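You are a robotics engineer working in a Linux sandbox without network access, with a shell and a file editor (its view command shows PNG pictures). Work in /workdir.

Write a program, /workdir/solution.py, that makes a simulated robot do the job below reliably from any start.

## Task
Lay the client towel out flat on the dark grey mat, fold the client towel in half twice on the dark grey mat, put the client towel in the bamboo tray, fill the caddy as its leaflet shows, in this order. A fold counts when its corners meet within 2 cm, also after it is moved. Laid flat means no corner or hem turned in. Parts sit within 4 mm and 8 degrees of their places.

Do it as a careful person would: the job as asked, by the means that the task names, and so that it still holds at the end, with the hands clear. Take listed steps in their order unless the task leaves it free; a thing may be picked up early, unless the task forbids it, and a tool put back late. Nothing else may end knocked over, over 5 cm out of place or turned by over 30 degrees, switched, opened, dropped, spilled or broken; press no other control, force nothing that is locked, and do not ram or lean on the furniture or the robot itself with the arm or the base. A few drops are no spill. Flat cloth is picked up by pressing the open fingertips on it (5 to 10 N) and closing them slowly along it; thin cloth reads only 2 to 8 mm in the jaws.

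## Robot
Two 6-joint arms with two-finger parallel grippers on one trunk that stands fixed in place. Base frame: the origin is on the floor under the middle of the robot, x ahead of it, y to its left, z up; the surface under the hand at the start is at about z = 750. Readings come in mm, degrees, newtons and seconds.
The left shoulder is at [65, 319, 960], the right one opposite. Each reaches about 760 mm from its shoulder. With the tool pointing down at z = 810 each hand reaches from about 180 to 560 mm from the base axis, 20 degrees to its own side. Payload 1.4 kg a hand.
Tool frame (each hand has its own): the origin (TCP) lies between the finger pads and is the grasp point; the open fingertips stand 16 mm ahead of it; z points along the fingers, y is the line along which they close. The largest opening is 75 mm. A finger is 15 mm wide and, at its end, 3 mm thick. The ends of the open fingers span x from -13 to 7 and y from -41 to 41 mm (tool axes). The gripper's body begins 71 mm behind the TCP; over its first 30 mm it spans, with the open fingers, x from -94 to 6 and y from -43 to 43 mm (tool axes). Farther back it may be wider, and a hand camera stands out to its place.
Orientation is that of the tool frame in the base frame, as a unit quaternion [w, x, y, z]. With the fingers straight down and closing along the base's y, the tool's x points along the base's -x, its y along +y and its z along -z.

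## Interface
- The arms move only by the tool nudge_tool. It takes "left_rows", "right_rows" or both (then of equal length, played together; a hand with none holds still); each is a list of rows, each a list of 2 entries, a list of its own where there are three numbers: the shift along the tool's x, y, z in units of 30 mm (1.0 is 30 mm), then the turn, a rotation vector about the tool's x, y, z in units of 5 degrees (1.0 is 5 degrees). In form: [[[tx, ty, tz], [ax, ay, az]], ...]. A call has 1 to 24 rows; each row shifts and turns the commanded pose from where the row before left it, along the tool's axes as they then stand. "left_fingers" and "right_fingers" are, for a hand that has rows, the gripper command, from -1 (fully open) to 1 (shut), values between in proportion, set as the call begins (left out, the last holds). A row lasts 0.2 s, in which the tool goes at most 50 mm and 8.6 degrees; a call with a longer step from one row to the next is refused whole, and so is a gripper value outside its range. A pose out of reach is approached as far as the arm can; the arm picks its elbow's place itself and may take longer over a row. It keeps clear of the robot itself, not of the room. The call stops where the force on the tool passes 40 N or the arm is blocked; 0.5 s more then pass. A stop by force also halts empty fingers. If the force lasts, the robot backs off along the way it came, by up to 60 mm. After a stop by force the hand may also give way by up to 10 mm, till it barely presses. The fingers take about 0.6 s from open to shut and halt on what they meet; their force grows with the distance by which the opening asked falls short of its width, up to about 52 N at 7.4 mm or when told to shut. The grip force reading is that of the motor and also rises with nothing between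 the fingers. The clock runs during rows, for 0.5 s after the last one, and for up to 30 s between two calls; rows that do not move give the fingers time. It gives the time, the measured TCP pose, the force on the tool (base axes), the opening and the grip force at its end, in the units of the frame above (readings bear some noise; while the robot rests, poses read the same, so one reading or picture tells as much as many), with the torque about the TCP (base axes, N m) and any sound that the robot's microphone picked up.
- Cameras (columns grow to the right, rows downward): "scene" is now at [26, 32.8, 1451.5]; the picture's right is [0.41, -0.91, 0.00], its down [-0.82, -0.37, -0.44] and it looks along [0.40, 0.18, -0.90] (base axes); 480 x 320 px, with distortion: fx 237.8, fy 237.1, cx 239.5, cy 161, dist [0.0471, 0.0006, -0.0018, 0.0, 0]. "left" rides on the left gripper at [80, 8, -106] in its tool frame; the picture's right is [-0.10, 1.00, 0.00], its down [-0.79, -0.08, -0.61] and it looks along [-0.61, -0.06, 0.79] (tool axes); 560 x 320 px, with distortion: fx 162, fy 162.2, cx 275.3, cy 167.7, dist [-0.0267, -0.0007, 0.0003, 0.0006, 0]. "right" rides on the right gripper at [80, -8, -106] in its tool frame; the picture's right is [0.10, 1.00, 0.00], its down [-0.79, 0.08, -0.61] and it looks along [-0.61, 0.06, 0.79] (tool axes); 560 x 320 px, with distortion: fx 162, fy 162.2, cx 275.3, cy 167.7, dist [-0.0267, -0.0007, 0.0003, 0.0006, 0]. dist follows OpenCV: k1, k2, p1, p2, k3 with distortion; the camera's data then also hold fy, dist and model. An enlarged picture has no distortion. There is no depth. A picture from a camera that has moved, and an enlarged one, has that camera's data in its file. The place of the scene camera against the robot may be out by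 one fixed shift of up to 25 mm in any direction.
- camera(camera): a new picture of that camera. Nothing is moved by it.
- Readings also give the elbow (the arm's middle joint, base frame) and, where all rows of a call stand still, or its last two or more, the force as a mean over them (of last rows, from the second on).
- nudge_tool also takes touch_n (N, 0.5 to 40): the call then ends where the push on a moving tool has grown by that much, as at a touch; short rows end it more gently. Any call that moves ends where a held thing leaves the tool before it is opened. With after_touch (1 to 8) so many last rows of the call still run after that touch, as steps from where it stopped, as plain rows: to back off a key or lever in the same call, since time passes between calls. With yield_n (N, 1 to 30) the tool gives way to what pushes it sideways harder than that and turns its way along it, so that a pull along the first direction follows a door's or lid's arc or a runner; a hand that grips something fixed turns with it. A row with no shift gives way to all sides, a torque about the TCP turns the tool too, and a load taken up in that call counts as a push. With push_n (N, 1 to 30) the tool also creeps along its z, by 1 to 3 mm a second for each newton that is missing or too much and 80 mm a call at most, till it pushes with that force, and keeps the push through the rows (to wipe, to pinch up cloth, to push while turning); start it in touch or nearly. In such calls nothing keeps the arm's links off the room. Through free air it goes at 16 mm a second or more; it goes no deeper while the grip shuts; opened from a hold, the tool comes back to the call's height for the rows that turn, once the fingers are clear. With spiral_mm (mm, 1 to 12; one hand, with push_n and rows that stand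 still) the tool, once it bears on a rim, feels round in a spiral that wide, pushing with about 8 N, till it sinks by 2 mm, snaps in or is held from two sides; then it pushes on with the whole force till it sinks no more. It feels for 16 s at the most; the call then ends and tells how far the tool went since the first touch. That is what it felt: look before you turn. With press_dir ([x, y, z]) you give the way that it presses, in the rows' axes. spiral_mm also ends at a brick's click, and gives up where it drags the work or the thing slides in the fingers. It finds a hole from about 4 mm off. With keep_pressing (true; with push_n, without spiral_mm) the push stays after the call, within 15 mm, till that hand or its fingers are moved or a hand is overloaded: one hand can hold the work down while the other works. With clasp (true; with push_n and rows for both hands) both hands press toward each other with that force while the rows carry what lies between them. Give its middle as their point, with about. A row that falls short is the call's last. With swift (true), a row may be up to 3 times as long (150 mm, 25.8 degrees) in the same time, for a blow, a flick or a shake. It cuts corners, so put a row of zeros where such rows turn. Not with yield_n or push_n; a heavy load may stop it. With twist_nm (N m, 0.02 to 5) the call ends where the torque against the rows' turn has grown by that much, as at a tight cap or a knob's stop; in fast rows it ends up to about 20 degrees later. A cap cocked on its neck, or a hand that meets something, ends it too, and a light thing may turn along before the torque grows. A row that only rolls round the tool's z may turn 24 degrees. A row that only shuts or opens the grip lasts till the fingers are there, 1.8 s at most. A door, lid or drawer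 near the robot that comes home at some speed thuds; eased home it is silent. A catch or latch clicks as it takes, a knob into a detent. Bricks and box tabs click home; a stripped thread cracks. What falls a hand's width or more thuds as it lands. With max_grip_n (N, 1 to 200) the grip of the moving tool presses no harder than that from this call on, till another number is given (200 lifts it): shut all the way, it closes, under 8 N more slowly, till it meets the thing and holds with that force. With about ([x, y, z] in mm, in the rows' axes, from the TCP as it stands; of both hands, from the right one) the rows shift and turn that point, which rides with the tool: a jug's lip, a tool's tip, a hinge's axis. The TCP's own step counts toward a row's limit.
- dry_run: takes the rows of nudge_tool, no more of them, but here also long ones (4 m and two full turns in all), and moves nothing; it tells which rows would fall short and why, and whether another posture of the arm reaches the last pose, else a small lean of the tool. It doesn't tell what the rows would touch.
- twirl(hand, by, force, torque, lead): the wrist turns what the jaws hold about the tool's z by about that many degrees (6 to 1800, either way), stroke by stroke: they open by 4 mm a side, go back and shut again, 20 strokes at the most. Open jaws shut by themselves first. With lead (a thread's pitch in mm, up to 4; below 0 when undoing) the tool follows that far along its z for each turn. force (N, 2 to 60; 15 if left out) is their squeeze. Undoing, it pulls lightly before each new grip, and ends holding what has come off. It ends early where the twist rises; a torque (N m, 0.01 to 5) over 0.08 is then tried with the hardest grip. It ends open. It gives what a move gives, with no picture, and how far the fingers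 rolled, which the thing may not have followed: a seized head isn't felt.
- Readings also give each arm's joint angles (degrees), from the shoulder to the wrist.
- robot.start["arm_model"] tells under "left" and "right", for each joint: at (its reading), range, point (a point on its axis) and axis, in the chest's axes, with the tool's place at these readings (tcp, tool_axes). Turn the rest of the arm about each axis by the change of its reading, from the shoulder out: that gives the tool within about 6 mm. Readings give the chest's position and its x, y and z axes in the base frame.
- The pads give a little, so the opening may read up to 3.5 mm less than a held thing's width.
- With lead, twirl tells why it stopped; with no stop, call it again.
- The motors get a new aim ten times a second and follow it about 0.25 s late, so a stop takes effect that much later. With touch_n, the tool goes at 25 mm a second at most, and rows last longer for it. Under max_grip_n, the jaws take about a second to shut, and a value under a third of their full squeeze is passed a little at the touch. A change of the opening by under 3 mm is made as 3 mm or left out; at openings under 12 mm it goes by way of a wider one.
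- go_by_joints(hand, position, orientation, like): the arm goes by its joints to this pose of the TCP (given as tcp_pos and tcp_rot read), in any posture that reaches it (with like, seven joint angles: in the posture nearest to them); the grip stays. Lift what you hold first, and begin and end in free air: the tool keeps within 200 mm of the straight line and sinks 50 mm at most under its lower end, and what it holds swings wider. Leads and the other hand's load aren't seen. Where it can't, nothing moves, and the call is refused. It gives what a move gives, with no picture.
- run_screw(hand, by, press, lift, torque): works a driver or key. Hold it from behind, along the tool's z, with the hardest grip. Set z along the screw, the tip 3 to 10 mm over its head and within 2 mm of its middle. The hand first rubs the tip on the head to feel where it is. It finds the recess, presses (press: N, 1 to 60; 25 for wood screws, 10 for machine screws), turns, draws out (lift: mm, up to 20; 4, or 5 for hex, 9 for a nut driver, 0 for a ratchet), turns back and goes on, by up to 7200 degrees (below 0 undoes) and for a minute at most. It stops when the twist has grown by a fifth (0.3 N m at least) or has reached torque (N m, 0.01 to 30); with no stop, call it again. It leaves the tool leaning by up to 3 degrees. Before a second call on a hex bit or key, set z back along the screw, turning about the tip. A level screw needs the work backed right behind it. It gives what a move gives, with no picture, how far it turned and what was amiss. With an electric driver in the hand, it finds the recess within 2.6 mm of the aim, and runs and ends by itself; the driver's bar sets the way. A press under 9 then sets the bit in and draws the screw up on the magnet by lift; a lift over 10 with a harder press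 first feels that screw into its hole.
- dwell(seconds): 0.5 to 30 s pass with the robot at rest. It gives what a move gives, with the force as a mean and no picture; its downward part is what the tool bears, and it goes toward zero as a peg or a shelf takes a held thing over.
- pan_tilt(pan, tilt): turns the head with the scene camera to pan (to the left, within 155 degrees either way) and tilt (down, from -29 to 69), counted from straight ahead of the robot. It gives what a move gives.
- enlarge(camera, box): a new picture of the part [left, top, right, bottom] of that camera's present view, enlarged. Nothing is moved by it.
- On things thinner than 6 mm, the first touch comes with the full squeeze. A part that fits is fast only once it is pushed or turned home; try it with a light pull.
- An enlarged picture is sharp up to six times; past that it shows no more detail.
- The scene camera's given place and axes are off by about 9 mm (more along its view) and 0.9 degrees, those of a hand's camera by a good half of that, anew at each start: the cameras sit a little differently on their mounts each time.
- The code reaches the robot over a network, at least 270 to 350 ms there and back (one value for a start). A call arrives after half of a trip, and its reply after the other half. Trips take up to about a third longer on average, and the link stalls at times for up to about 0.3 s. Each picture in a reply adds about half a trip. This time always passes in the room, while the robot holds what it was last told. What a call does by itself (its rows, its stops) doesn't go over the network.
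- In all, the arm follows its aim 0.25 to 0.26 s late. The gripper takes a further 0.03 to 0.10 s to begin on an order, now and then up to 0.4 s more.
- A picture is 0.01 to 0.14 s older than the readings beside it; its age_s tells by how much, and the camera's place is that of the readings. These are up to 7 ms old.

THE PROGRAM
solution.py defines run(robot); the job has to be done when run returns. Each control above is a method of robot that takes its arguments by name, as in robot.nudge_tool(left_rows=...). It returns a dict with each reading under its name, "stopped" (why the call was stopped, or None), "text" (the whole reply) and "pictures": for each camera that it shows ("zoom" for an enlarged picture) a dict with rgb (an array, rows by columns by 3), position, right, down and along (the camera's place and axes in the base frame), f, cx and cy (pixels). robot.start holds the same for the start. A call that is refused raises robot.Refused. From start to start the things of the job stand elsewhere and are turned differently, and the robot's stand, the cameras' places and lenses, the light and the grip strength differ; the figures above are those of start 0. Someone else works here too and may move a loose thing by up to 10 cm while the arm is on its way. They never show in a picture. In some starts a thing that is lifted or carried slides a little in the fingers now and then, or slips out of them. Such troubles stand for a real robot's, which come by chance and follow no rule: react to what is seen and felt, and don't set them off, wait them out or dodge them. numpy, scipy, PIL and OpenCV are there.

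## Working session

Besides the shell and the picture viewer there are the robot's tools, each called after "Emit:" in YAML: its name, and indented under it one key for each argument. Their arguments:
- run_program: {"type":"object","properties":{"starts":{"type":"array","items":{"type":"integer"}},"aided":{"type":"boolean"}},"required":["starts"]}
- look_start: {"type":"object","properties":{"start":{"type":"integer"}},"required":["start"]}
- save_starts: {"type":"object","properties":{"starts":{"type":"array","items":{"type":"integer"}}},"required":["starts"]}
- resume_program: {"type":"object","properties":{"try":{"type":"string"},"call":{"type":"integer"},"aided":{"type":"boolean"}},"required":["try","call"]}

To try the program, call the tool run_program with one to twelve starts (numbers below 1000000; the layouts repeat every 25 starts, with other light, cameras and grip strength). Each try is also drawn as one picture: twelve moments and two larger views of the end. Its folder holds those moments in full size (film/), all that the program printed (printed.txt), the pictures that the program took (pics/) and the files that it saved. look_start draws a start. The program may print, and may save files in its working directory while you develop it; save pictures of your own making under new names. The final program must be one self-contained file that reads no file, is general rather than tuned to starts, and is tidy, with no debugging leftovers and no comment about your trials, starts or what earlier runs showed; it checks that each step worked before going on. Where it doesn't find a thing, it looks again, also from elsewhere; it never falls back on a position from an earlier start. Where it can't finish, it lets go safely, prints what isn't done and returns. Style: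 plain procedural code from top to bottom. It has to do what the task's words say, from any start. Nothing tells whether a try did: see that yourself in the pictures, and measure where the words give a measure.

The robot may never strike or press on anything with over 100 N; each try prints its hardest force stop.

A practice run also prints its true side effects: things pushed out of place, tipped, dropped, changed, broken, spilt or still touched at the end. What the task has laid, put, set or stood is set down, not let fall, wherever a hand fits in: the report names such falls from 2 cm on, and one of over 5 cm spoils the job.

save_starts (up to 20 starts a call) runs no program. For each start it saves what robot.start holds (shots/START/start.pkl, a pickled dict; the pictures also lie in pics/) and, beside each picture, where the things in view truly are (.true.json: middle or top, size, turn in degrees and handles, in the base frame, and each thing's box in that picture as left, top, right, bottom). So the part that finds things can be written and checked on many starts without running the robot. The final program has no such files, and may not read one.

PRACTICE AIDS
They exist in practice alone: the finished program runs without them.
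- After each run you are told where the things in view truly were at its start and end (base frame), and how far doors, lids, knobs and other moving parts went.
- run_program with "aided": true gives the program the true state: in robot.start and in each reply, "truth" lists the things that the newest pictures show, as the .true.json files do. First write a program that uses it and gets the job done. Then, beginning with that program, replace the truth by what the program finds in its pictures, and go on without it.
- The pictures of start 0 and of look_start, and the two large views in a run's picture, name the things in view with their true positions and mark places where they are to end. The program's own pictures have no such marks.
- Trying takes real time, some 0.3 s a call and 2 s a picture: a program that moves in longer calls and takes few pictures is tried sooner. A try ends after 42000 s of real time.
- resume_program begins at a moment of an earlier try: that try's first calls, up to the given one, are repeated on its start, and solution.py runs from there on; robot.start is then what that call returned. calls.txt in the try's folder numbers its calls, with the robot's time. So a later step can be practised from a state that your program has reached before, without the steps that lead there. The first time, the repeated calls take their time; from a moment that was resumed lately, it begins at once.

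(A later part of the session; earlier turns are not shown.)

```bash
cd /workdir && sed -n 1,330p src/p5_towel.py
```

```text
# ---------------------------------------------------------------- the towel

TOWEL_SIZE = np.array([288.0, 392.0])
INSET = 20.0  # how far inside a corner the cloth is pinched
FLAP = 29.0  # how far from an edge a ridge is pinched up


def towel_outline(view, z):
    """The towel's outline at a height, anticlockwise, with a point every mm."""
    origin = np.array([120, -520])
    ground = at_height(np.stack(np.meshgrid(np.arange(600), np.arange(1200), indexing="ij"), -1) + origin, z)
    mask = has_colour(sample(view["image"], project(view, ground)), "towel").astype(np.uint8)
    mask = biggest_patch(cv2.morphologyEx(mask, cv2.MORPH_OPEN, np.ones((3, 3), np.uint8)))
    if mask.sum() < 5000:
        raise Failed("the towel is not in sight")
    rough = max(cv2.findContours(mask.astype(np.uint8), cv2.RETR_EXTERNAL, cv2.CHAIN_APPROX_NONE)[0], key=len)
    rough = gaussian_filter1d(rough[:, 0, ::-1] + origin + 0.0, 1.5, axis=0, mode="wrap")
    rough = rough if cv2.contourArea(rough.astype(np.float32), True) > 0 else rough[::-1]
    way = np.r_[0, np.cumsum(length(np.diff(rough, axis=0)))]
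    return np.stack([np.interp(np.arange(way[-1]), way, values) for values in rough.T], 1)


def find_tips(outline, reach=35):
    """The outline's pointed places, each with its angle and the heading from there into the cloth."""
    before, after = (heading((np.roll(outline, shift_by, 0) - outline).T) for shift_by in (reach, -reach))
    angles = (before - after) % 360
    return [{"at": outline[k], "angle": angles[k], "inward": after[k] + angles[k] / 2}
            for k in np.flatnonzero((angles < 135) & (angles == minimum_filter1d(angles, int(1.75 * reach), mode="wrap")))]


def see_towel(tag="", z=TABLE_Z + 4, camera="scene"):
    view = look(camera)
    view = zoom(view, at_height(towel_outline(view, z)[::10, None] + 30 * SQUARE, z))
    outline = towel_outline(view, z)
    towel = {"view": view, "outline": outline, "tips": find_tips(outline),
             "share": cv2.contourArea(outline.astype(np.float32)) / TOWEL_SIZE.prod()}
    tw(tag); note("SEEN", towel["share"], [(t["at"].round().astype(int).tolist(), int(t["angle"])) for t in towel["tips"]]); save(tag, view, true_corners() if DEV["truth"] else None)  # dev
    return towel


def hem_share(view, a, b):
    """Along how much of the way from a to b a hem shows, on the table or on top of other cloth."""
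    across = direction(heading(b - a) + 90)
    strip = np.linspace(a, b, int(length(b - a) / 2))[:, None] + np.arange(-32, 33)[:, None] * across
    colours = np.nan_to_num(sample(view["image"], project(view, at_height(strip, TABLE_Z + 6))))
    shade = np.log(colours[..., 1] + 0.05) + has_colour(colours, "towel")
    edge = np.minimum(abs(np.gradient(gaussian_filter1d(shade, 1.5, axis=0), axis=1)) / 0.025, 1)
    total = np.where(abs(np.arange(-32, 33)) < 10, 0.0, -99)
    for row in edge:
        total = row + np.maximum(total, maximum_filter1d(total, 3) - 0.2)
    return total[23:42].max() / len(edge)


def free_hems(towel):
    """The long hems that show, the fullest and cleanest first: a score, the right and left tips, and whether it is a far hem."""
    found = []
    for a, b in combinations(sorted(towel["tips"], key=lambda tip: length(tip["at"] - [60, -300])), 2):
        share = length(a["at"] - b["at"]) / TOWEL_SIZE[1]
        if 0.84 < share < 1.05:
            oddness = sum(min(max(abs(tip["angle"] - 97) - 7, 0), abs(tip["angle"] - 55)) for tip in (a, b))
            far = (towel["outline"].mean(0) - a["at"]) @ direction(heading(b["at"] - a["at"]) + 90) > 0
            found.append((hem_share(towel["view"], a["at"], b["at"]) - 3 * max(1 - share, 0) - oddness / 200, a, b, far))
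    return sorted(found, key=lambda hem: -hem[0])


def corners_of(outline):
    """The four corners of a towel that lies about square to the robot: near right, far right, far left, near left."""
    return outline[np.argmax(outline @ direction(frame_around(outline)[2] + np.array([-135, -45, 45, 135])), 0)]


def lies_flat(towel):
    """Whether the towel lies across the mat in its full size, with four square corners and straight hems."""
    corners = corners_of(towel["outline"])
    sides = length(np.roll(corners, -1, 0) - corners)
    square = [any(length(tip["at"] - corner) < 10 and 72 < tip["angle"] < 108 for tip in towel["tips"]) for corner in corners]
    dent = max(abs(cv2.pointPolygonTest(corners.astype(np.float32), point, True)) for point in towel["outline"][::3])
    note("FLAT?", corners.ravel(), sides, square, dent, beyond_edge("mat", MAT_SIZE, corners).max())  # dev
    return all(square) and all(sides > np.tile(TOWEL_SIZE, 2) - 18) and dent < 15 and beyond_edge("mat", MAT_SIZE, corners).max() < 8


def cloth_pose(hand, xy, yaw, freedom):
    """A free pose in reach with the open fingertips on the table at xy, as upright and as near to a wished yaw as can be.

    Gives how far it is from the wish, and the pose."""
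    tip, points, out = at_height(xy, TABLE_Z), gripper_points(70), outward(hand, xy)
    solids = obstacles() + [(flat_pose(S["mat"] + [0, 430, 0], TABLE_Z), [400, 200, 96])]  # wherever a part may stand
    yaw = out + wrap(yaw - out)
    error = expected_error(hand, eased(hand, leaning_pose(tip, out, ahead=16)))[0]
    options = [(abs(extra) + 1.5 * abs(pitch) + 0.1 * abs(yaw + extra - out), yaw + extra, pitch)
               for extra in range(-freedom, freedom + 1, 10) for pitch in range(-20, 41, 5)
               if abs(yaw + extra - out) < 140 and abs(yaw + extra) < 130]
    for cost, angle, pitch in sorted(options):
        T = leaning_pose(tip, angle, pitch * direction(angle), 16)
        if (T[0, 3] - error[0] > 177 + 57 * abs(direction(angle)[1]) and clearance(apply(T, points), solids) > 6
                and all(solve_arm(hand, offset(shifted(T, z * UP), -error))[1] > 6 for z in (-10, 60))):
            return cost, T
    return np.inf, None


def plan_pinch(hand, start, yaw, end, rotation, freedom=90):
    """The poses in which a hand pinches the cloth at start, square to yaw, and lets it go at end after turning by about rotation."""
    plans = []
    for wish in (yaw, yaw + 180):
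        cost, first = cloth_pose(hand, start, wish, freedom)
        if first is not None:
            more, last = cloth_pose(hand, end, yaw_and_lean(hand, first)[0] + rotation, 2 * freedom)
            plans.append((cost + 0.7 * more, first, last))
    cost, first, last = min(plans, key=lambda plan: plan[0], default=(np.inf, None, None))
    if cost == np.inf:
        raise Failed("the %s hand has no room at the towel" % hand)
    return first, last


def pinch(hand, T, width=70, thickness=5, push=7):
    """Press the open fingertips on the cloth and close them along it. Gives where they came down."""
    travel(hand, shifted(T, 90 * UP), width=75)
    locate_hand(look(hand))
    move({hand: shifted(T, (17 + thickness) * UP)}, width=width, soft=True)
    settle([hand], 2)
    move({hand: shifted(T, -12 * UP)}, step=4, touch_n=push - 1)
    a = difference(T, hand_pose(hand))[:3]  # dev
    down = (-T[2, :3]).tolist()
    shift([hand], 0, hold=3, push_n=push, press_dir=down, keep_pressing=True)
    spot = fingertips(hand)[:2]
    b = difference(T, hand_pose(hand))[:3]  # dev
    shift([hand], 0, hold=7, width=0, push_n=push, press_dir=down, max_grip_n=200)
    note("pinch", hand, T[:3, 3], yaw_and_lean(hand, T), a, b, "shut", difference(T, hand_pose(hand))[:3], "w", opening(hand))  # dev
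    return spot


def holds_cloth(hand):
    return 0.8 < opening(hand) < 25


def check_hold(hands):
    for hand in hands:
        if not holds_cloth(hand):
            raise Failed("the %s hand has no hold on the towel" % hand)


def inside(tip):
    return tip["at"] + INSET * direction(tip["inward"])


def fingertips(hand):
    return apply(hand_pose(hand), [0, 0, 16])


def aloft(hand, xy, height, yaw, lean=(0, 0)):
    """A pose in reach with the fingertips at a height over the table."""
    return eased(hand, leaning_pose(at_height(xy, TABLE_Z + height), outward(hand, xy) + wrap(yaw - outward(hand, xy)), lean, 16))


def let_go(hands, width):
    shift(hands, 0, hold=2, width=width)
    shift(hands, 50 * UP, step=15)


def smooth_down(hands, width, by=(0, 0), push=5):
    """Set the pinched cloth down and stroke the fingertips lightly apart on it, shifting meanwhile. That takes the ridge out."""
    for hand in hands:
        shift([hand], -25 * UP, step=4, touch_n=push)
        press = {"push_n": push, "press_dir": (-S["goal"][hand][2, :3]).tolist()}
        shift([hand], 0, hold=2, **press)
        for third in (1, 2, 3):
            shift([hand], at_height(by, 0) / 3, hold=2, width=third * width / 3, **press)
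    shift(hands, 50 * UP, step=15)


def lay_out(lasts, stations):
    """Lift the towel till it hangs from the hands and draw it down through stations: distances beyond their last poses, and heights."""
    hands, (run_in, depth) = list(lasts), stations[0]
    first, last = ({hand: yaw_and_lean(hand, poses[hand]) for hand in hands} for poses in (S["goal"], lasts))
    starts, ends = (np.array([apply(poses[hand], [0, 0, 16])[:2] for hand in hands]) for poses in (S["goal"], lasts))
    was, along = starts[-1] - starts[0], ends[-1] - ends[0]
    before = np.r_[starts.mean(0), length(was), heading(along) + wrap(heading(was) - heading(along))]
    after = np.r_[ends.mean(0) + [1.04 * run_in, 0], length(along), heading(along)]
    paths = {hand: [raised(hand, S["goal"][hand], TABLE_Z + 70)] for hand in hands}
    for share, height in ((0, 0.75 * depth), (0, depth + 26), (1 / 3, depth + 36), (2 / 3, depth + 36), (1, depth + 20)):
        x, y, span, angle = before + share * (after - before)
        for hand, sign in zip(hands, (-1, 1)):
            yaw, *lean = first[hand] + share * (last[hand] - first[hand])
            paths[hand].append(aloft(hand, [x, y] + sign * span / 2 * direction(angle), height, yaw, lean))
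    move(paths, step=20, hold=6)
    v = look("scene"); tw("sheet"); save("sheet", v)  # dev
    check_hold(hands)
    move({hand: [aloft(hand, end + [ahead, 0], height, last[hand][0], last[hand][1:]) for ahead, height in stations]
          for hand, end in zip(hands, ends)}, step=18, soft=True)
    settle(hands, 3, 2)


def work_edge():
    """The right end of the room that it takes to spread the towel."""
    return min(-50, S["mat"][1] - 290)


def across_mat(x, inset, span):
    """Where the right and the left hand hold the towel when it lies across the mat, clear of the caddy."""
    y = S["mat"][1] - MAT_SIZE[1] / 2
    y = np.clip(box_around("caddy", 0)[:, 1].min() - TOWEL_SIZE[1] - 15, y + 5, y + 20)
    return np.array([[0, 0], [0, span]]) + [S["mat"][0] + x, y + inset]


def spread_by_diagonal(towel, attempt):
    """Hang the towel from one corner, take the lowest corner too and lay it down as a triangle, where a whole hem lies free."""
    middle, y, way = towel["outline"].mean(0), work_edge(), direction(60)
    tips = [tip for tip in towel["tips"] if cloth_pose("left", inside(tip), tip["inward"], 180)[1] is not None]
    if not tips:
        raise Failed("no corner of the towel is in reach")
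    tips.sort(key=lambda tip: tip["angle"] - length(tip["at"] - middle) - tip["at"] @ [.5, .15])
    tip = tips[attempt // 2 % len(tips)]
    first, left = plan_pinch("left", inside(tip), tip["inward"], (S["stand"] + 270, y + 455), -85 - tip["inward"])
    pinch("left", first)
    check_hold(["left"])
    yaw, foot = yaw_and_lean("left", first)[0], np.array([305, y + 30])
    over = np.clip(middle + [60, 0], [330, 0], [480, S["mat"][1]])
    trailing = np.clip(yaw_and_lean("left", left)[0] - 30, -110, 65)
    move({"left": [raised("left", S["goal"]["left"], TABLE_Z + 80), aloft("left", over, 300, yaw), aloft("left", over, 510, yaw)]}, step=25)
    check_hold(["left"])
    move({"left": aloft("left", foot, 510, trailing)}, step=15, hold=5)
    move({"left": [aloft("left", foot + far * way, height, trailing) for far, height in ((0, 460), (220, 300), (390, 220))]}, step=20, hold=2)
    check_hold(["left"])
    tip = min(see_towel("tail")["tips"], key=lambda tip: tip["at"] @ way)
    first, right = plan_pinch("right", inside(tip), tip["inward"], (S["stand"] + 300, y + 10), 95 - tip["inward"])
    pinch("right", first)
    check_hold(["right"])
    lay_out({"right": right, "left": left}, [(240, 230), (195, 200), (60, 50), (20, 24), (0, 16)])
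    smooth_down(SIDE, 70)


def spread_by_corners(right, left):
    """Take the towel by the two ends of a long hem and lay it out across the mat."""
    hem = inside(left) - inside(right)
    ends = across_mat(-130, 0.7 * INSET, min(length(hem) + 15, TOWEL_SIZE[1] - 1.6 * INSET))
    plans = {hand: plan_pinch(hand, inside(tip), tip["inward"], end, wrap(90 - heading(hem)))
             for hand, tip, end in zip(("right", "left"), (right, left), ends)}
    for hand, (first, _) in plans.items():
        pinch(hand, first)
        check_hold([hand])
    lay_out({hand: last for hand, (_, last) in plans.items()}, [(305, 290), (255, 260), (60, 50), (20, 24), (0, 16)])
    smooth_down(SIDE, 70)


def edge_point(outline, near, inward):
    """Where the towel begins on the line that runs through a point at its edge with the heading inward."""
    local = (outline - near) @ direction(inward + np.array([0, 90]))
    return near + np.clip(local[abs(local[:, 1]) < 6, 0].min(initial=12), -12, 12) * direction(inward)


def ridge_poses(outline, right, left):
    """The poses in which the hands pinch up a ridge along the far hem, next to its corners; None if one has no room."""
    along, poses = heading(left - right), {}
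    for hand, corner in (("right", right), ("left", left)):
        edge = edge_point(outline, corner - 23 * SIDE[hand] * direction(along), along + 90)
        poses[hand] = cloth_pose(hand, edge + FLAP * direction(along + 90), along + 90 + 90 * SIDE[hand], 0)[1]
    return None if any(T is None for T in poses.values()) else poses


def pinch_ridge(hand, T):
    for deeper in (0, 5):
        spot = pinch(hand, shifted(T, -deeper * np.sign(T[0, 1]) * T[:3, 1]), 46)
        if opening(hand) > 2.3:
            return spot
        let_go([hand], 46)
    raise Failed("the %s hand pinched up no ridge" % hand)


def spread_by_hem(poses):
    """Lay the towel out anew, the same way up, by a ridge along its far hem. That leaves the corners smooth."""
    spots, lasts = [pinch_ridge(hand, T) for hand, T in poses.items()], {}
    for hand, end in zip(poses, across_mat(112, 23, max(length(spots[1] - spots[0]), 342))):
        last = cloth_pose(hand, end, -90 * SIDE[hand], 0)[1]
        lasts[hand] = aloft(hand, end, 0, -90 * SIDE[hand]) if last is None else last
        note("hem end", hand, last is None, yaw_and_lean(hand, lasts[hand]))  # dev
    lay_out(lasts, [(-270, 283), (-215, 250), (-55, 60), (0, 28), (0, 16)])
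    smooth_down(SIDE, 46, (27, 0))


def put_towel_down(trouble):
    """After a mishap: lay down on the mat what the hands still hold of the towel."""
    hands = [hand for hand in SIDE if holds_cloth(hand) and fingertips(hand)[2] > TABLE_Z + 40]
    if hands:
        height = min(fingertips(hand)[2] for hand in hands) - TABLE_Z
        rows = {"right": work_edge() + 130, "left": work_edge() + 330}
        with suppress(Failed):
            move({hand: [aloft(hand, (x, rows[hand]), z, 20) for x, z in ((400, min(height, 350)), (280, 25))] for hand in hands}, step=16)
    back_off(trouble)


def spread_towel():
    """Lay the towel out flat on the mat. Gives it as it is seen there."""
    hem_tries, mishaps, poses = 0, 0, None
    for _ in range(22):
        park()
        towel = see_towel("state")
        if lies_flat(towel):
            set_order(); tw("FLAT"); checkpoint("flat")  # dev
            return towel
        hems = free_hems(towel) if towel["share"] > (0.7 if hem_tries else 0.35) and hem_tries < 6 else []
        note("hems", [(round(s, 2), a["at"].round(), b["at"].round()) for s, a, b, _ in hems[:3]])  # dev
        hem_tries = hem_tries + 1 if hems and hems[0][0] > 0.3 else 0
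        try:
            if not hem_tries:
                spread_by_diagonal(towel, mishaps)
                continue
            _, right, left, far = max(hems, key=lambda hem: hem[0] + 0.3 * hem[3])
            poses = ridge_poses(towel["outline"], right["at"], left["at"]) if far and towel["share"] > 0.7 and not poses else None
            note("LAY", "hem" if poses else "corners", far)  # dev
            if poses:
                spread_by_hem(poses)
            else:
                spread_by_corners(right, left)
        except Failed as trouble:
            hem_tries, mishaps = 2 * hem_tries, mishaps + 1
            put_towel_down(trouble)
    raise Failed("the towel does not lie flat")


def frame_around(outline):
    """The middle, the size (across, along) and the yaw of the towel, where it lies about square to the robot."""
    yaw = (cv2.minAreaRect(outline.astype(np.float32))[2] + 45) % 90 - 45
    axes = direction(yaw + np.array([0, 90]))
    local = outline @ axes
    return axes @ (local.min(0) + local.max(0)) / 2, np.ptp(local, axis=0), yaw


def see_folded(times):
    """The towel on the mat, once it is seen to have the size that so many folds leave."""
    park()
```

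```bash
cd /workdir && sed -n 330,580p src/p5_towel.py
```

```text
    park()
    towel = see_towel("fold%d" % times, TABLE_Z + 6 * times)
    note("FRAME", times, *frame_around(towel["outline"]), towel["share"]); gaps("fold%d" % times); checkpoint("fold%d" % times)  # dev
    excess = frame_around(towel["outline"])[1] - TOWEL_SIZE / [2, times]
    if excess.min() < -15 or any(excess > ([26, 32] if times == 1 else [50, 45])) or towel["share"] * times < 0.45:
        raise Failed("the fold came out crooked")
    return towel


def fold_lengthwise(towel):
    """Lift the towel by the middles of its short hems, so that its halves hang together, and lay it down open side first."""
    corners = corners_of(towel["outline"])
    near, far = corners[[0, 3]], corners[[1, 2]]
    middles = near + TOWEL_SIZE[0] / 2 * unit(far - near)
    along = heading(middles[1] - middles[0])
    spots = [edge_point(towel["outline"], middle, inward) + 22 * direction(inward) for middle, inward in zip(middles, (along, along + 180))]
    plans = {hand: plan_pinch(hand, spot, along, end, 90 - along, 0)
             for hand, spot, end in zip(("right", "left"), spots, across_mat(50, 22, length(spots[1] - spots[0])))}
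    for hand, (first, _) in plans.items():
        pinch(hand, first, 60)
        check_hold([hand])
    lay_out({hand: last for hand, (_, last) in plans.items()}, [(-202, 135), (-100, 105), (-60, 50), (-20, 20), (0, 12)])
    let_go(list(plans), 50)


def end_of(strip, sign):
    """A point on the right (sign -1) or left (1) end of the folded towel, some way in from its open side; and its yaw."""
    outline = strip["outline"]
    corner = outline[np.argmax(outline @ [-1, sign])]
    edge = outline[(abs(outline[:, 0] - corner[0]) < 25) & (abs(sign * (corner[1] - outline[:, 1]) - 70) < 50)]
    if len(edge) < 50:
        raise Failed("the folded towel has no straight side")
    slope, base = np.polyfit(edge[:, 1], edge[:, 0], 1)
    yaw = -np.degrees(np.arctan(slope))
    axes = direction(yaw + np.array([0, 90]))
    local, depth = outline @ axes, base * axes[0, 0] + 55
    return axes @ [depth, sign * (sign * local[abs(local[:, 0] - depth + 15) < 25, 1]).max()], yaw


def fold_crosswise(strip):
    """Pinch the strip's right end and turn it over on to the left end like a page. The opening fingers stroke it out."""
    start, yaw = end_of(strip, -1)
    way = direction(yaw + 90)
    pinch("left", aloft("left", start + 40 * way, 0, yaw))
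    move({"left": [aloft("left", start + far * way, height, yaw) for far, height in ((45, 40), (85, 100), (150, 122), (185, 122))]}, step=14)
    check_hold(["left"])
    end, yaw = end_of(see_towel("mid", TABLE_Z + 7, "left"), 1)
    note("ENDS", start, end, yaw, "w", opening("left"))  # dev
    way = direction(yaw + 90)
    move({"left": [aloft("left", end - short * way, height, yaw) for short, height in ((139, 95), (99, 58), (84, 30))]}, step=14, soft=True)
    settle(["left"], 2)
    check_hold(["left"])
    hv("laid", "left"); gaps("f2laid")  # dev
    shift(["left"], at_height(32 * way, 0), step=11, width=75, hold=2)
    shift(["left"], at_height(45 * way, 4), step=8)
    gaps("f2open")  # dev
    move({"left": [aloft("left", end - short * way, 70, yaw) for short in (10, 138)]}, step=25)
    move({"left": aloft("left", end - 138 * way, 27, yaw)}, width=0, soft=True)
    settle(["left"])
    move({"left": [aloft("left", end - short * way, height, yaw) for short, height in ((60, 27), (20, 50))]}, step=8)


def pinch_top_layer(hand, spot, yaw):
    """Pinch up the folded towel's top layer alone."""
    width = 34
    for deeper in (0, 4, -4, 8, 12):
        pinch(hand, aloft(hand, spot + deeper * direction(yaw - 70), 0, yaw), width, 25, 3)
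        if 2 < opening(hand) < 6:
            return
        wider = 4 if opening(hand) < 6 else -4
        smooth_down([hand], width, push=3)
        width += wider
    raise Failed("the towel's top layer could not be pinched")


def tug_top_layer(hand, corner, yaw, by):
    """Draw the top layer's corner along; the outer layer comes short by its longer way round the fold."""
    way = direction(yaw + 90)
    pinch_top_layer(hand, corner - 33 * way + 26 * direction(yaw), yaw)
    shift([hand], 14 * UP, step=7)
    shift([hand], at_height(by + 4 * way, 0), step=5)
    smooth_down([hand], 36, 18 * way, 3)


def top_corner(view, corner, yaw, z):
    """The top layer's corner: the innermost place from which two thin edges run, across and along the folded towel."""
    across, along = np.arange(-20, 75, 0.5), np.arange(-20, 150, 0.5)
    ground = corner + np.stack(np.meshgrid(across, along, indexing="ij"), -1) @ direction(yaw - np.array([0, 90])).T
    red, green, _ = np.moveaxis(np.log(sample(view["image"], project(view, at_height(ground, z))) + 0.03), -1, 0)
    slopes = np.nan_to_num(np.stack(np.gradient(np.dstack([2 * (red - green), green]), axis=(0, 1)), -1))
    slopes = gaussian_filter(slopes, (0.6, 0.6, 0, 0)) - gaussian_filter(slopes, (1.3, 1.3, 0, 0))
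    shares = np.zeros((2, *red.shape))
    for share, side in zip(shares, (0, 90)):
        for angle in side + np.arange(-28, 29, 4):
            ray = np.zeros((97, 97))
            ray[tuple(np.round(48 + np.arange(2, 46) * direction(angle)[:, None]).astype(int))] = 1
            edge = np.clip((length(slopes @ direction(angle + 90)) - length(slopes @ direction(angle))) / 0.025, 0, 1)
            np.maximum(share, cv2.filter2D(edge, -1, ray / ray.sum(), borderType=cv2.BORDER_CONSTANT), out=share)
    found = shares.min(0) > 0.45
    if not found.any():
        raise Failed("the folded towel shows no corner")
    best = np.argmax((across[:, None] + along + 40 * shares.sum(0))[found])
    note("   wedge", shares[:, found][:, best] * 100, shares.min(0)[across[:, None] + along > (across[:, None] + along)[found][best] + 15].max(initial=0))  # dev
    return ground[found][best] + 3 * direction(yaw + 135)


def see_corners(hand, near, yaw, z):
    """Look closely at the free corners of the towel folded at the height z: the top one first, then those that stand out below."""
    travel(hand, aloft(hand, near + 40 * direction(yaw + 35), z - TABLE_Z + 140, yaw), width=75, z=z + 150)
    view = look(hand)
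    outline = towel_outline(view, z + 10)
    corner = outline[np.argmax(outline @ direction(yaw + 135))]
    view = zoom(view, at_height(corner + (SQUARE * [47, 85] + [27, 65]) @ direction(yaw - np.array([0, 90])).T, z + 18))
    outline = towel_outline(view, z + 10)
    tips = [tip["at"] for tip in find_tips(outline, 4) if length(tip["at"] - corner) < 40]
    outline = outline[length(outline - corner) < 45]
    corners = np.array([top_corner(view, corner, yaw, z + 23), *tips, *outline[np.argmax(outline @ direction(yaw + np.array([110, 160])), 0)]])
    note("CORNERS", hand, view["id"], corners[0], *(corners[:0:-1] - corners[0]), "gap", length(corners[:, None] - corners).max()); gaps(hand); save("k", view, np.c_[corners, z + np.array([23] + [10] * (len(corners) - 1))])  # dev
    return corners


def even_corners(hand, stack, z, wish, limit):
    """Tug at the top layer until the four corners are no farther apart than wished, or at least within a limit."""
    corners, yaw = corners_of(stack["outline"]), frame_around(stack["outline"])[2]
    for tugs, longest in enumerate((32, 20, 14, 12, 0)):
        corners = see_corners(hand, corners[-1], yaw, z)
        gap = length(corners[:, None] - corners).max()
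        by = (corners[1:].min(0) + corners[1:].max(0)) / 2 + 3 * direction(yaw) - corners[0]
        if gap < min(wish + tugs, limit) or not 5 < length(by) < 60 or not longest:
            break
        try:
            tug_top_layer(hand, corners[0], yaw, unit(by) * min(0.9 * length(by), longest))
        except Failed as trouble:
            back_off(trouble)
    if gap > limit:
        raise Failed("the towel's corners are %d mm apart" % gap)


def rim_grip(tray, z, inward=0):
    return leaning_pose(apply(flat_pose(tray, z), [0, 3 + inward - TRAY_SIZE[1] / 2, 0]), tray[2], ahead=16)


def sight_tray():
    travel("right", rim_grip(S["tray"], TABLE_Z + 160, 70), width=75)
    find_again(look("right"), "tray")


def slide_tray(place, tolerance):
    """Take the tray by one of its long rims, and slide and turn it to a place. It turns most where it is farthest right."""
    S["regions"].pop("tray", None)
    for more in (0, 0, 5, 15, 20):
        sight_tray()
        if length((S["tray"] - place) * [1, 1, 2]) < tolerance + more:
            return
        move({"right": [rim_grip(S["tray"], TABLE_Z + z) for z in (60, 30)]}, width=32, soft=True)
        settle(["right"], 2)
        move({"right": rim_grip(S["tray"], TABLE_Z - 12)}, step=4, touch_n=6)
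        z = fingertips("right")[2] + 3
        move({"right": rim_grip(S["tray"], z)}, width=0, hold=4, max_grip_n=200)
        note("tray", S["tray"], place, z, opening("right"))  # dev
        if 1 < opening("right") < 15:
            way = place - S["tray"]
            places = [S["tray"] + way * [k, k, k + np.sign(way[1]) * k * (1 - k)] for k in np.linspace(0.1, 1, 10)]
            move({"right": [rim_grip(tray, z) for tray in places]}, step=14, hold=1)
            S["tray"] = np.array(place)
        let_go(["right"], 30)
    raise Failed("the tray could not be slid")


def make_room(tolerance):
    """Slide the tray off the mat for the time that the towel is spread, and turn it to take the folded towel lengthwise."""
    slide_tray(np.array([S["mat"][0], work_edge() - 50 - TRAY_SIZE[0] / 2, 90]), tolerance)


def scoop_pose(xy, height, yaw, lean, width):
    """The tool leaning square to yaw with one finger over the other, the lower fingertip at xy and a height over the table."""
    T = leaning_pose(at_height(xy, TABLE_Z + height), yaw, lean * direction(yaw + 90), 16)
    return shifted(T, width / 2 * T[:3, 1])


def load_tray(stack):
    """Grip the folded towel by the bulge of its last fold, draw it over the tray's rim and set it down there."""
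    middle, size, yaw = frame_around(stack["outline"])
    way = direction(yaw + 90)
    aside = size[0] / 2 - 30
    fold = middle - size[1] / 2 * way - aside * direction(yaw)
    travel("right", scoop_pose(fold - 25 * way, 60, yaw, 55, 55), width=55)
    locate_hand(look("right"))
    move({"right": scoop_pose(fold - 15 * way, 14, yaw, 55, 55)}, soft=True)
    settle(["right"], 2)
    move({"right": scoop_pose(fold - 15 * way, -12, yaw, 55, 55)}, step=4, touch_n=6)
    height = difference(scoop_pose(fold, 0, yaw, 55, 55), hand_pose("right"))[2]
    move({"right": [scoop_pose(fold + depth * way, height, yaw, 55, 55) for depth in (-15, 14)]}, step=5, hold=1)
    for depth, width in ((15, 43), (22, 31), (29, 20), (35, 8)):
        move({"right": scoop_pose(fold + depth * way, height + 1, yaw, 55, width)}, width=width)
    shift(["right"], 0, hold=3, width=0, max_grip_n=200)
    note("scoop", fold, size, yaw, height, "w", opening("right"))  # dev
    check_hold(["right"])
    end = S["tray"][:2] - [aside + 15, 81]
    move({"right": [scoop_pose(fold + 15 * way, 45, yaw, 55, 8), scoop_pose(end + [0, 275], 48, 0, 50, 8),
                    scoop_pose(end + [0, 30], 45, 0, 50, 8), scoop_pose(end, 10, 0, 45, 8)]}, step=12, soft=True)
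    check_hold(["right"])
    move({"right": scoop_pose(end, 10, 0, 45, 50)}, width=50, hold=1)
    move({"right": [scoop_pose(end - [0, 27], z, 0, 35, 50) for z in (16, 60)]}, step=8)


def see_loaded():
    """The folded towel, once it is seen to lie inside the tray."""
    travel("right", tool_pose(at_height(S["tray"], 950), 0), width=75)
    stack = see_towel("tray", TABLE_Z + 16, "right")
    note("FRAME tray", *frame_around(stack["outline"]), S["tray"], beyond_edge("tray", TRAY_SIZE, stack["outline"]).max()); checkpoint("tray")  # dev
    if beyond_edge("tray", TRAY_SIZE, stack["outline"]).max() > 12:
        raise Failed("the towel does not lie inside the tray")
    return stack


def shake_out():
    """Lift a badly folded towel by its top layer alone, so that it falls open, and lay it on the mat."""
    park()
    towel = see_towel("bad", TABLE_Z + 10)
    if towel["share"] > 0.7:
        return
    middle, corner = towel["outline"].mean(0), corners_of(towel["outline"])[3]
    hand = "right" if corner[1] < 60 else "left"
    spot = corner + 60 * unit(middle - corner)
    pinch_top_layer(hand, spot, 0)
    y = work_edge() + 170 + 70 * SIDE[hand]
    path = ((spot, 120), (middle, 470), ((340, y - 60), 470), ((360, y), 300), ((400, y + 130), 20))
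    move({hand: [aloft(hand, xy, height, outward(hand, xy)) for xy, height in path]}, step=20)
    let_go([hand], 50)


def fold_towel_into_tray():
    for attempt in range(5):
        try:
            if attempt:
                shake_out()
            make_room(18)
            fold_lengthwise(spread_towel())
            fold_crosswise(see_folded(1))
            even_corners("left", see_folded(2), TABLE_Z, 16, 19)
            make_room(35)
            load_tray(see_folded(2))
            even_corners("right", see_loaded(), TRAY_FLOOR_Z, 11, 16)
            return
        except Failed as trouble:
            put_towel_down(trouble)
    raise Failed("the towel is not folded in the tray")
```

```bash
cd /workdir && cat src/p7_parts.py
```

```text
# ---------------------------------------------------------------- handling the caddy's parts

GRIP_HEIGHTS = {"bottle": (58, 29), "tube": (64, 46), "brush": (62, 26)}  # near the top, and near the middle
UPRIGHT_SLANTS = [20, 25, 15, 30, 10, 35, 40, 0, 45, 50]
RAISING_SLANTS = [-45, 55, -50, 50, -40, 60]
LYING_SLANTS = [90, -90, 100, -100, 80, -80, 110, -110, 70, -70, 120, -120, 60, -60, 130, -130]
PAD = 7.0  # how far ahead of the TCP a part's axis is held


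def grip_width(name, height):
    """The opening with which the fingers come down round a part."""
    heights, radii = PROFILES[PARTS[name][0]]
    return 2 * np.interp(np.arange(height - 12, height + 20), heights, radii).max() + 16


def grip_pose(T, height, slant, spin):
    """The tool on a part at the pose T: slant is the angle from the part's axis, spin the side from which it comes."""
    return T @ leaning_pose(UP * height, spin, slant * direction(spin), PAD)


def best_grip(name, T, height, slant):
    """The cost and the spin of the best grip of one kind on a part at the pose T; the cost is infinite if there is none."""
    points, solids = gripper_points(grip_width(name, height)), obstacles([name])
    middle = apply(T, UP * height)
    error = expected_error("left", leaning_pose(middle, outward("left", middle), 30 * direction(outward("left", middle))))[0]
    options = [(np.inf, 0)]
    for spin in range(0, 360, 10):
        G = grip_pose(T, height, slant, spin)
        hand = apply(G, points)
        dip = max(0, TABLE_Z - hand[:, 2].min())
        if dip > 2 or hand[points[:, 2] < -60, 2].min() < BOARD_Z + 6:
            continue
        room = min(solve_arm("left", offset(shifted(G, lift * UP), -error))[1] for lift in (-5, 45))
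        if room > 5 and length(hand[:, :2] - [60, 300]).min() > 90:
            gap = clearance(hand, solids)
            if gap > 1.5:
                twist = abs(wrap(yaw_and_lean("left", G)[0] - outward("left", middle)))
                options.append((80 / min(room, 40) + 60 / min(gap, 15) + twist / 60 + 30 * abs(G[2, 1]) + 8 * dip, spin))
    return min(options)


def plan_transfer(name, goals, height, slants):
    """A grip that serves both where a part is and at the first possible goal, with the tool's pose at either end."""
    picks = {slant: best_grip(name, S["parts"][name], height, slant) for slant in slants}
    picks = {slant: pick for slant, pick in picks.items() if pick[0] < np.inf}
    for goal in goals if picks else []:
        places = {slant: best_grip(name, goal, height, slant) for slant in picks}
        slant = min(picks, key=lambda slant: picks[slant][0] + places[slant][0] + 0.3 * slants.index(slant))
        if places[slant][0] < np.inf:
            return {"height": height, "slant": slant, "goal": goal, "take": grip_pose(S["parts"][name], height, slant, picks[slant][1]),
                    "put": grip_pose(goal, height, slant, places[slant][1])}
    return None


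def free_spots(name, least_y):
    """Level places left of a line where there is room for a part, the roomiest and handiest first."""
    spots = grid((215, least_y), (500, S["mat"][1] + 520), 15)
    gaps = clearance(at_height(spots, TABLE_Z + 15)[:, None], obstacles([name, "board"]))
    from_edge = beyond_edge("board", BOARD_SIZE, spots)
    costs = abs(length(spots - [60, 300]) - 350) / 6 + abs(spots[:, 1] - S["mat"][1] - 60) / 20 - np.minimum(gaps, 110)
    chosen = []
    for k in np.argsort(costs):
        if len(chosen) < 6 and gaps[k] > 30 and abs(from_edge[k]) > 25 and all(length(spots[k] - spot) > 40 for spot in chosen):
            chosen.append(spots[k])
    return chosen


def lying_goals(name, spots):
    """Poses in which a part can be laid down, first those from which it can then be stood up."""
    others = []
    for spot in spots:
        for yaw in outward("left", spot) + np.array([-105, 105, -90, 90, -135, 135, 180, -60, 60, -30, 30, 0]):
            T = resting_pose(name, spot, 90, yaw)
            if clearance(part_points(name, T), obstacles([name])) < 10:
                continue
            if any(best_grip(name, T, GRIP_HEIGHTS[PARTS[name][0]][1], slant)[0] < 30 for slant in RAISING_SLANTS):
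                yield T
            else:
                others.append(T)
    yield from others


def plan_step(name, goals):
    """The next transfer that brings a part nearer to standing at one of the goals: stand it up, or turn it so that it can be."""
    top, middle = GRIP_HEIGHTS[PARTS[name][0]]
    spots = free_spots(name, S["mat"][1] - 100)
    standing = [resting_pose(name, spot) for spot in spots]
    if stands(name):
        return plan_transfer(name, goals, top, UPRIGHT_SLANTS) or plan_transfer(name, standing, top, UPRIGHT_SLANTS)
    return (plan_transfer(name, [goal for goal in goals if goal[2, 3] < HOLE_Z] + standing, middle, RAISING_SLANTS)
            or plan_transfer(name, lying_goals(name, spots), middle, LYING_SLANTS))


def measure_held(name, view):
    """Find where a part really sits in the fingers, from a picture of the left hand's camera."""
    if opening("left") < 8:
        raise Failed("the %s has slipped out of the fingers" % name)
    view = zoom(view, [part_points(name, shifted(hand_pose("left") @ S["held"], -slide * UP), 10) for slide in (0, 20)])
    view["image"], tool, held = view["bare"], to_world("left", view["reading"]), S["held"]
    scale = pixels_per_mm(view, apply(tool @ held, UP * 20))

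    def setting(change):
        pads = pose(UP * PAD)
        return view["pose"], {name: tool @ offset(pads, change) @ np.linalg.inv(pads) @ held}

    def oddness(change):
        return length(change[..., :3]) / 150 + np.minimum(abs(change[..., 4]) / 50, 0.1)

    def refined(change):
        reaches = [max(3, round(mm * scale)) for mm in (3, 2, 1.2, 0.8)]
        change = change + fit_edges([view], lambda more: setting(change + more), np.diag([1.5, 1.5, 1.5, 1, 1, 1]) ** 2, reaches)[0]
        T = setting(change)[1][name]
        return match_part(view, sharp, name, T, np.zeros((1, 3)))[0] - oddness(change), T

    rough, sharp = (part_cues(view, name, slack * scale, shaded=True) for slack in (1.2, 0.6))
    tries, shifts = [], np.insert(grid((-6, -4), (7, 5), 2), 1, 0, 1)
    for slide in range(0, 25, 8):
        for swing in range(-36, 37, 3):
            change = np.r_[-slide * tool[2, :3] * [1, 0, 1], 0, swing, 0]
            changes = change + np.c_[shifts, 0 * shifts]
            scores = match_part(view, rough, name, setting(change)[1][name], shifts @ tool[:3, :3].T) - oddness(changes)
            tries.append((scores.max(), changes[np.argmax(scores)]))
    tries.sort(key=lambda match: -match[0])
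    score, T = best_of([refined(change) for _, change in [(0, np.zeros(6))] + tries[:4]])
    note("   held", difference(held, np.linalg.inv(tool) @ T), "w", opening("left")); tp("   held", name, T, score); save_part("held", view, name, T)  # dev
    if score > 0.35:
        S["held"] = np.linalg.inv(tool) @ T


def sight_caddy(view, least):
    """Correct the caddy's place by a picture of the left hand. Gives what takes the world's places to the hand's."""
    view = zoom(view, box_around("caddy", 8))
    covariance = np.diag([0, 0, 0, 0, 0, 0, 3.0, 3, 2]) ** 2
    covariance[:6, :6] = expected_error("left", view["reading"])[1]
    tool = to_world("left", view["reading"])

    def setting(change):
        return offset(tool, change) @ S["mount"]["left"], {"caddy": S["caddy"] + change[6:]}

    change, _, counts = fit_edges([view], setting, covariance, (14, 9, 6, 4, 3))
    note("   caddy", change, counts)  # dev
    if counts["caddy"] < least:
        raise Failed("the caddy is not where it was")
    S["caddy"] = S["caddy"] + change[6:]
    save("caddy", dict(view, pose=setting(change)[0]), apply(frame_of("caddy", S["caddy"]), RIMS["caddy"][0][::3]))  # dev
    return tool @ np.linalg.inv(offset(tool, change))


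def aligned(G, goal):
    """The tool pose nearest to G that puts the held part on its goal."""
    axis = (G @ S["held"])[:3, 2]
    R = turn(unit(np.cross(axis, goal[:3, 2])) * np.degrees(np.arccos(min(1, axis @ goal[:3, 2])))) @ G[:3, :3]
    return pose(goal[:3, 3] - R @ S["held"][:3, 3], R)


def take_part(name, plan):
    """Close the fingers on a part and lift it. Its pose in the tool's frame is kept as "held"."""
    G, height = plan["take"], plan["height"]
    move({"left": [raised("left", G, 865), shifted(G, 40 * UP)]}, width=grip_width(name, height))
    come_down("left", shifted(G, 28 * UP), UP * PAD, 2.5)
    if move({"left": G}, step=5, soft=True, touch_n=12) and length(difference(G, hand_pose("left"))[:3]) > 6:
        raise Failed("the fingers met something on their way to the " + name)
    shift(["left"], 0, hold=6, width=0, max_grip_n=20 if name == "hand cream" else 40)
    note("grip", name, yaw_and_lean("left", G), difference(G, hand_pose("left")), "w", opening("left"))  # dev
    if not -8 < opening("left") - (grip_width(name, height) - 16) < 4:
        raise Failed("the fingers did not get hold of the " + name)
    S["held"] = np.linalg.inv(hand_pose("left")) @ S["parts"].pop(name)
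    S["held"][1, 3] -= apply(S["held"], UP * height)[1]
    shift(["left"], 45 * UP, step=10)


def lower_into_hole(P, feel):
    """Lower the held part, if asked feeling round for the hole when it meets the rim. Returns whether the tool got down to P."""
    for height in (13, 8, -1.5):
        shift(["left"], min(0, P[2, 3] + height - S["goal"]["left"][2, 3]) * UP, step=2.5)
        miss = (hand_pose("left") @ S["held"] - P @ S["held"])[:3, 3]
        note("   lowered", height, miss, S["reply"]["left_ft_force"], true_miss())  # dev
        if miss[2] > max(height, 2) + 3.5 and feel:
            shift(["left"], 0, hold=3, push_n=6, spiral_mm=6, press_dir=(-hand_pose("left")[2, :3]).tolist())
            return lower_into_hole(P, False)
        if miss[2] > max(height, 2) + 3.5 or length(miss[:2]) > 15:
            return False
    return True


def release_part(name, T):
    shift(["left"], 0, hold=2, width=opening("left") + 16)
    S["parts"][name], S["held"] = T, None
    shift(["left"], 45 * UP, step=10)


def set_down(name, goal, G):
    travel("left", drawn_back(G, 915), z=CARRY_Z)
    view = look("left")
    locate_hand(view)
    measure_held(name, view)
    P = aligned(G, goal)
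    move({"left": [raised("left", P, 915), shifted(P, 25 * UP)]})
    come_down("left", shifted(P, 7 * UP), S["held"][:3, 3], 4)
    move({"left": shifted(P, -3 * UP)}, step=2.5)
    release_part(name, goal)


def put_aside(name, height):
    """Set the held part down at a free spot, standing or lying as its seat in the fingers allows."""
    slant, spots = heading(-S["held"][[2, 0], 2]), free_spots(name, S["mat"][1] - 100)
    for goal in chain([resting_pose(name, spot) for spot in spots], lying_goals(name, spots)):
        cost, spin = best_grip(name, goal, height, slant)
        if cost < np.inf:
            return set_down(name, goal, grip_pose(goal, height, slant, spin))


def set_in_hole(name, G):
    move({"left": raised("left", S["goal"]["left"], CARRY_Z)})
    for nudge, feel in ((0, False), (0, False), (-2.5, False), (2.5, False), (0, True)):
        travel("left", drawn_back(G, 920), z=920)
        view = look("left")
        locate_hand(view)
        measure_held(name, view)
        P = aligned(G, sight_caddy(view, 30) @ hole_pose(name))
        move({"left": [raised("left", P, 920), shifted(P, 45 * UP)]}, step=20)
        come_down("left", shifted(P, 30 * UP), S["held"][:3, 3], 3)
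        view = look("left")
        measure_held(name, view)
        P = shifted(aligned(G, sight_caddy(view, 10) @ hole_pose(name)), nudge * unit(at_height(P[:3, 0], 0)))
        come_down("left", shifted(P, 21.5 * UP), S["held"][:3, 3], 1)
        if lower_into_hole(P, feel):
            release_part(name, hole_pose(name))
            if not sits_in_hole(zoom(look("left"), part_points(name, hole_pose(name), 15)), name):
                raise Failed("the %s does not stand in its hole" % name)
            return
    raise Failed("the %s did not go into its hole" % name)


def advance_part(name, goals):
    """Look at a part from near by and make one transfer with it. Returns whether it has reached one of the goals."""
    DEV["part"] = name  # dev
    plan, middle = plan_step(name, goals), middle_of(name)
    out = outward("left", middle)
    for G in (plan["take"] if plan else leaning_pose(middle, out, 25 * direction(out)), leaning_pose(middle, out - 50)):
        if sight_part(name, look_from(drawn_back(G, 895))):
            break
    else:
        S["in_vain"].append((name, middle))
        raise Failed("the %s is not where it was" % name)
    plan = plan_step(name, goals)
    if plan is None:
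        raise Failed("there is no room to grip the " + name)
    note("plan", name, plan["height"], plan["slant"], yaw_and_lean("left", plan["take"]), plan["goal"][:3, 3], plan["goal"][:3, 2], yaw_and_lean("left", plan["put"]))  # dev
    if length(difference(G, plan["take"])) > 25:
        look_from(drawn_back(plan["take"], 895))
    take_part(name, plan)
    try:
        if plan["goal"][2, 3] == HOLE_Z:
            set_in_hole(name, plan["put"])
        else:
            set_down(name, plan["goal"], plan["put"])
    except Failed:
        if S["held"] is not None and opening("left") > 8:
            put_aside(name, plan["height"])
        raise
    return any(plan["goal"] is goal for goal in goals)


def back_off(trouble):
    """After a mishap: open the hands where they are and raise them."""
    print("Trouble:", trouble)
    note("TROUBLE", trouble)  # dev
    S["held"] = None
    for hand in SIDE:
        if S["goal"][hand][2, 3] < TRAVEL_Z or opening(hand) < 35:
            with suppress(Failed):
                shift([hand], 0, hold=2, width=min(75, opening(hand) + 16))
            with suppress(Failed):
                move({hand: raised(hand, S["goal"][hand], TRAVEL_Z)}, step=15)


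def next_part(efforts):
    """Lying parts are stood up first, while the empty caddy leaves the most room. Then the leaflet's order holds."""
    names = sorted(set(S["parts"]) - S["placed"], key=lambda name: (efforts[name] // 9, stands(name), list(PARTS).index(name)))
    return next((name for name in names if plan_step(name, [hole_pose(name)])), names[0] if names else None)


def fill_caddy():
    efforts = dict.fromkeys(PARTS, 0)
    for _ in range(16):
        find_parts()
        if len(S["placed"]) == len(PARTS):
            return
        while (name := next_part(efforts)) and efforts[name] < 36:
            efforts[name] += 1
            try:
                if advance_part(name, [hole_pose(name)]):
                    S["placed"].add(name)
                    result(name)  # dev
            except Failed as trouble:
                efforts[name] += 2
                back_off(trouble)
                break
    raise Failed("not in the caddy: " + ", ".join(name for name in PARTS if name not in S["placed"]))


def clear_mat():
    """Stand the parts that are on the mat, where the towel would sweep over them, out of its way."""
    for _ in range(5):
        find_parts()
        S["heap"] = towel_outline(look("scene"), TABLE_Z + 20)
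        names = [name for name in S["parts"] if middle_of(name)[1] < S["mat"][1] + (235 if stands(name) else 265)]
        if not names:
            break
        try:
            for name in names:
                for _ in range(4):
                    if advance_part(name, [resting_pose(name, spot) for spot in free_spots(name, S["mat"][1] + 310)]):
                        break
        except Failed as trouble:
            back_off(trouble)
    S["heap"] = None
```

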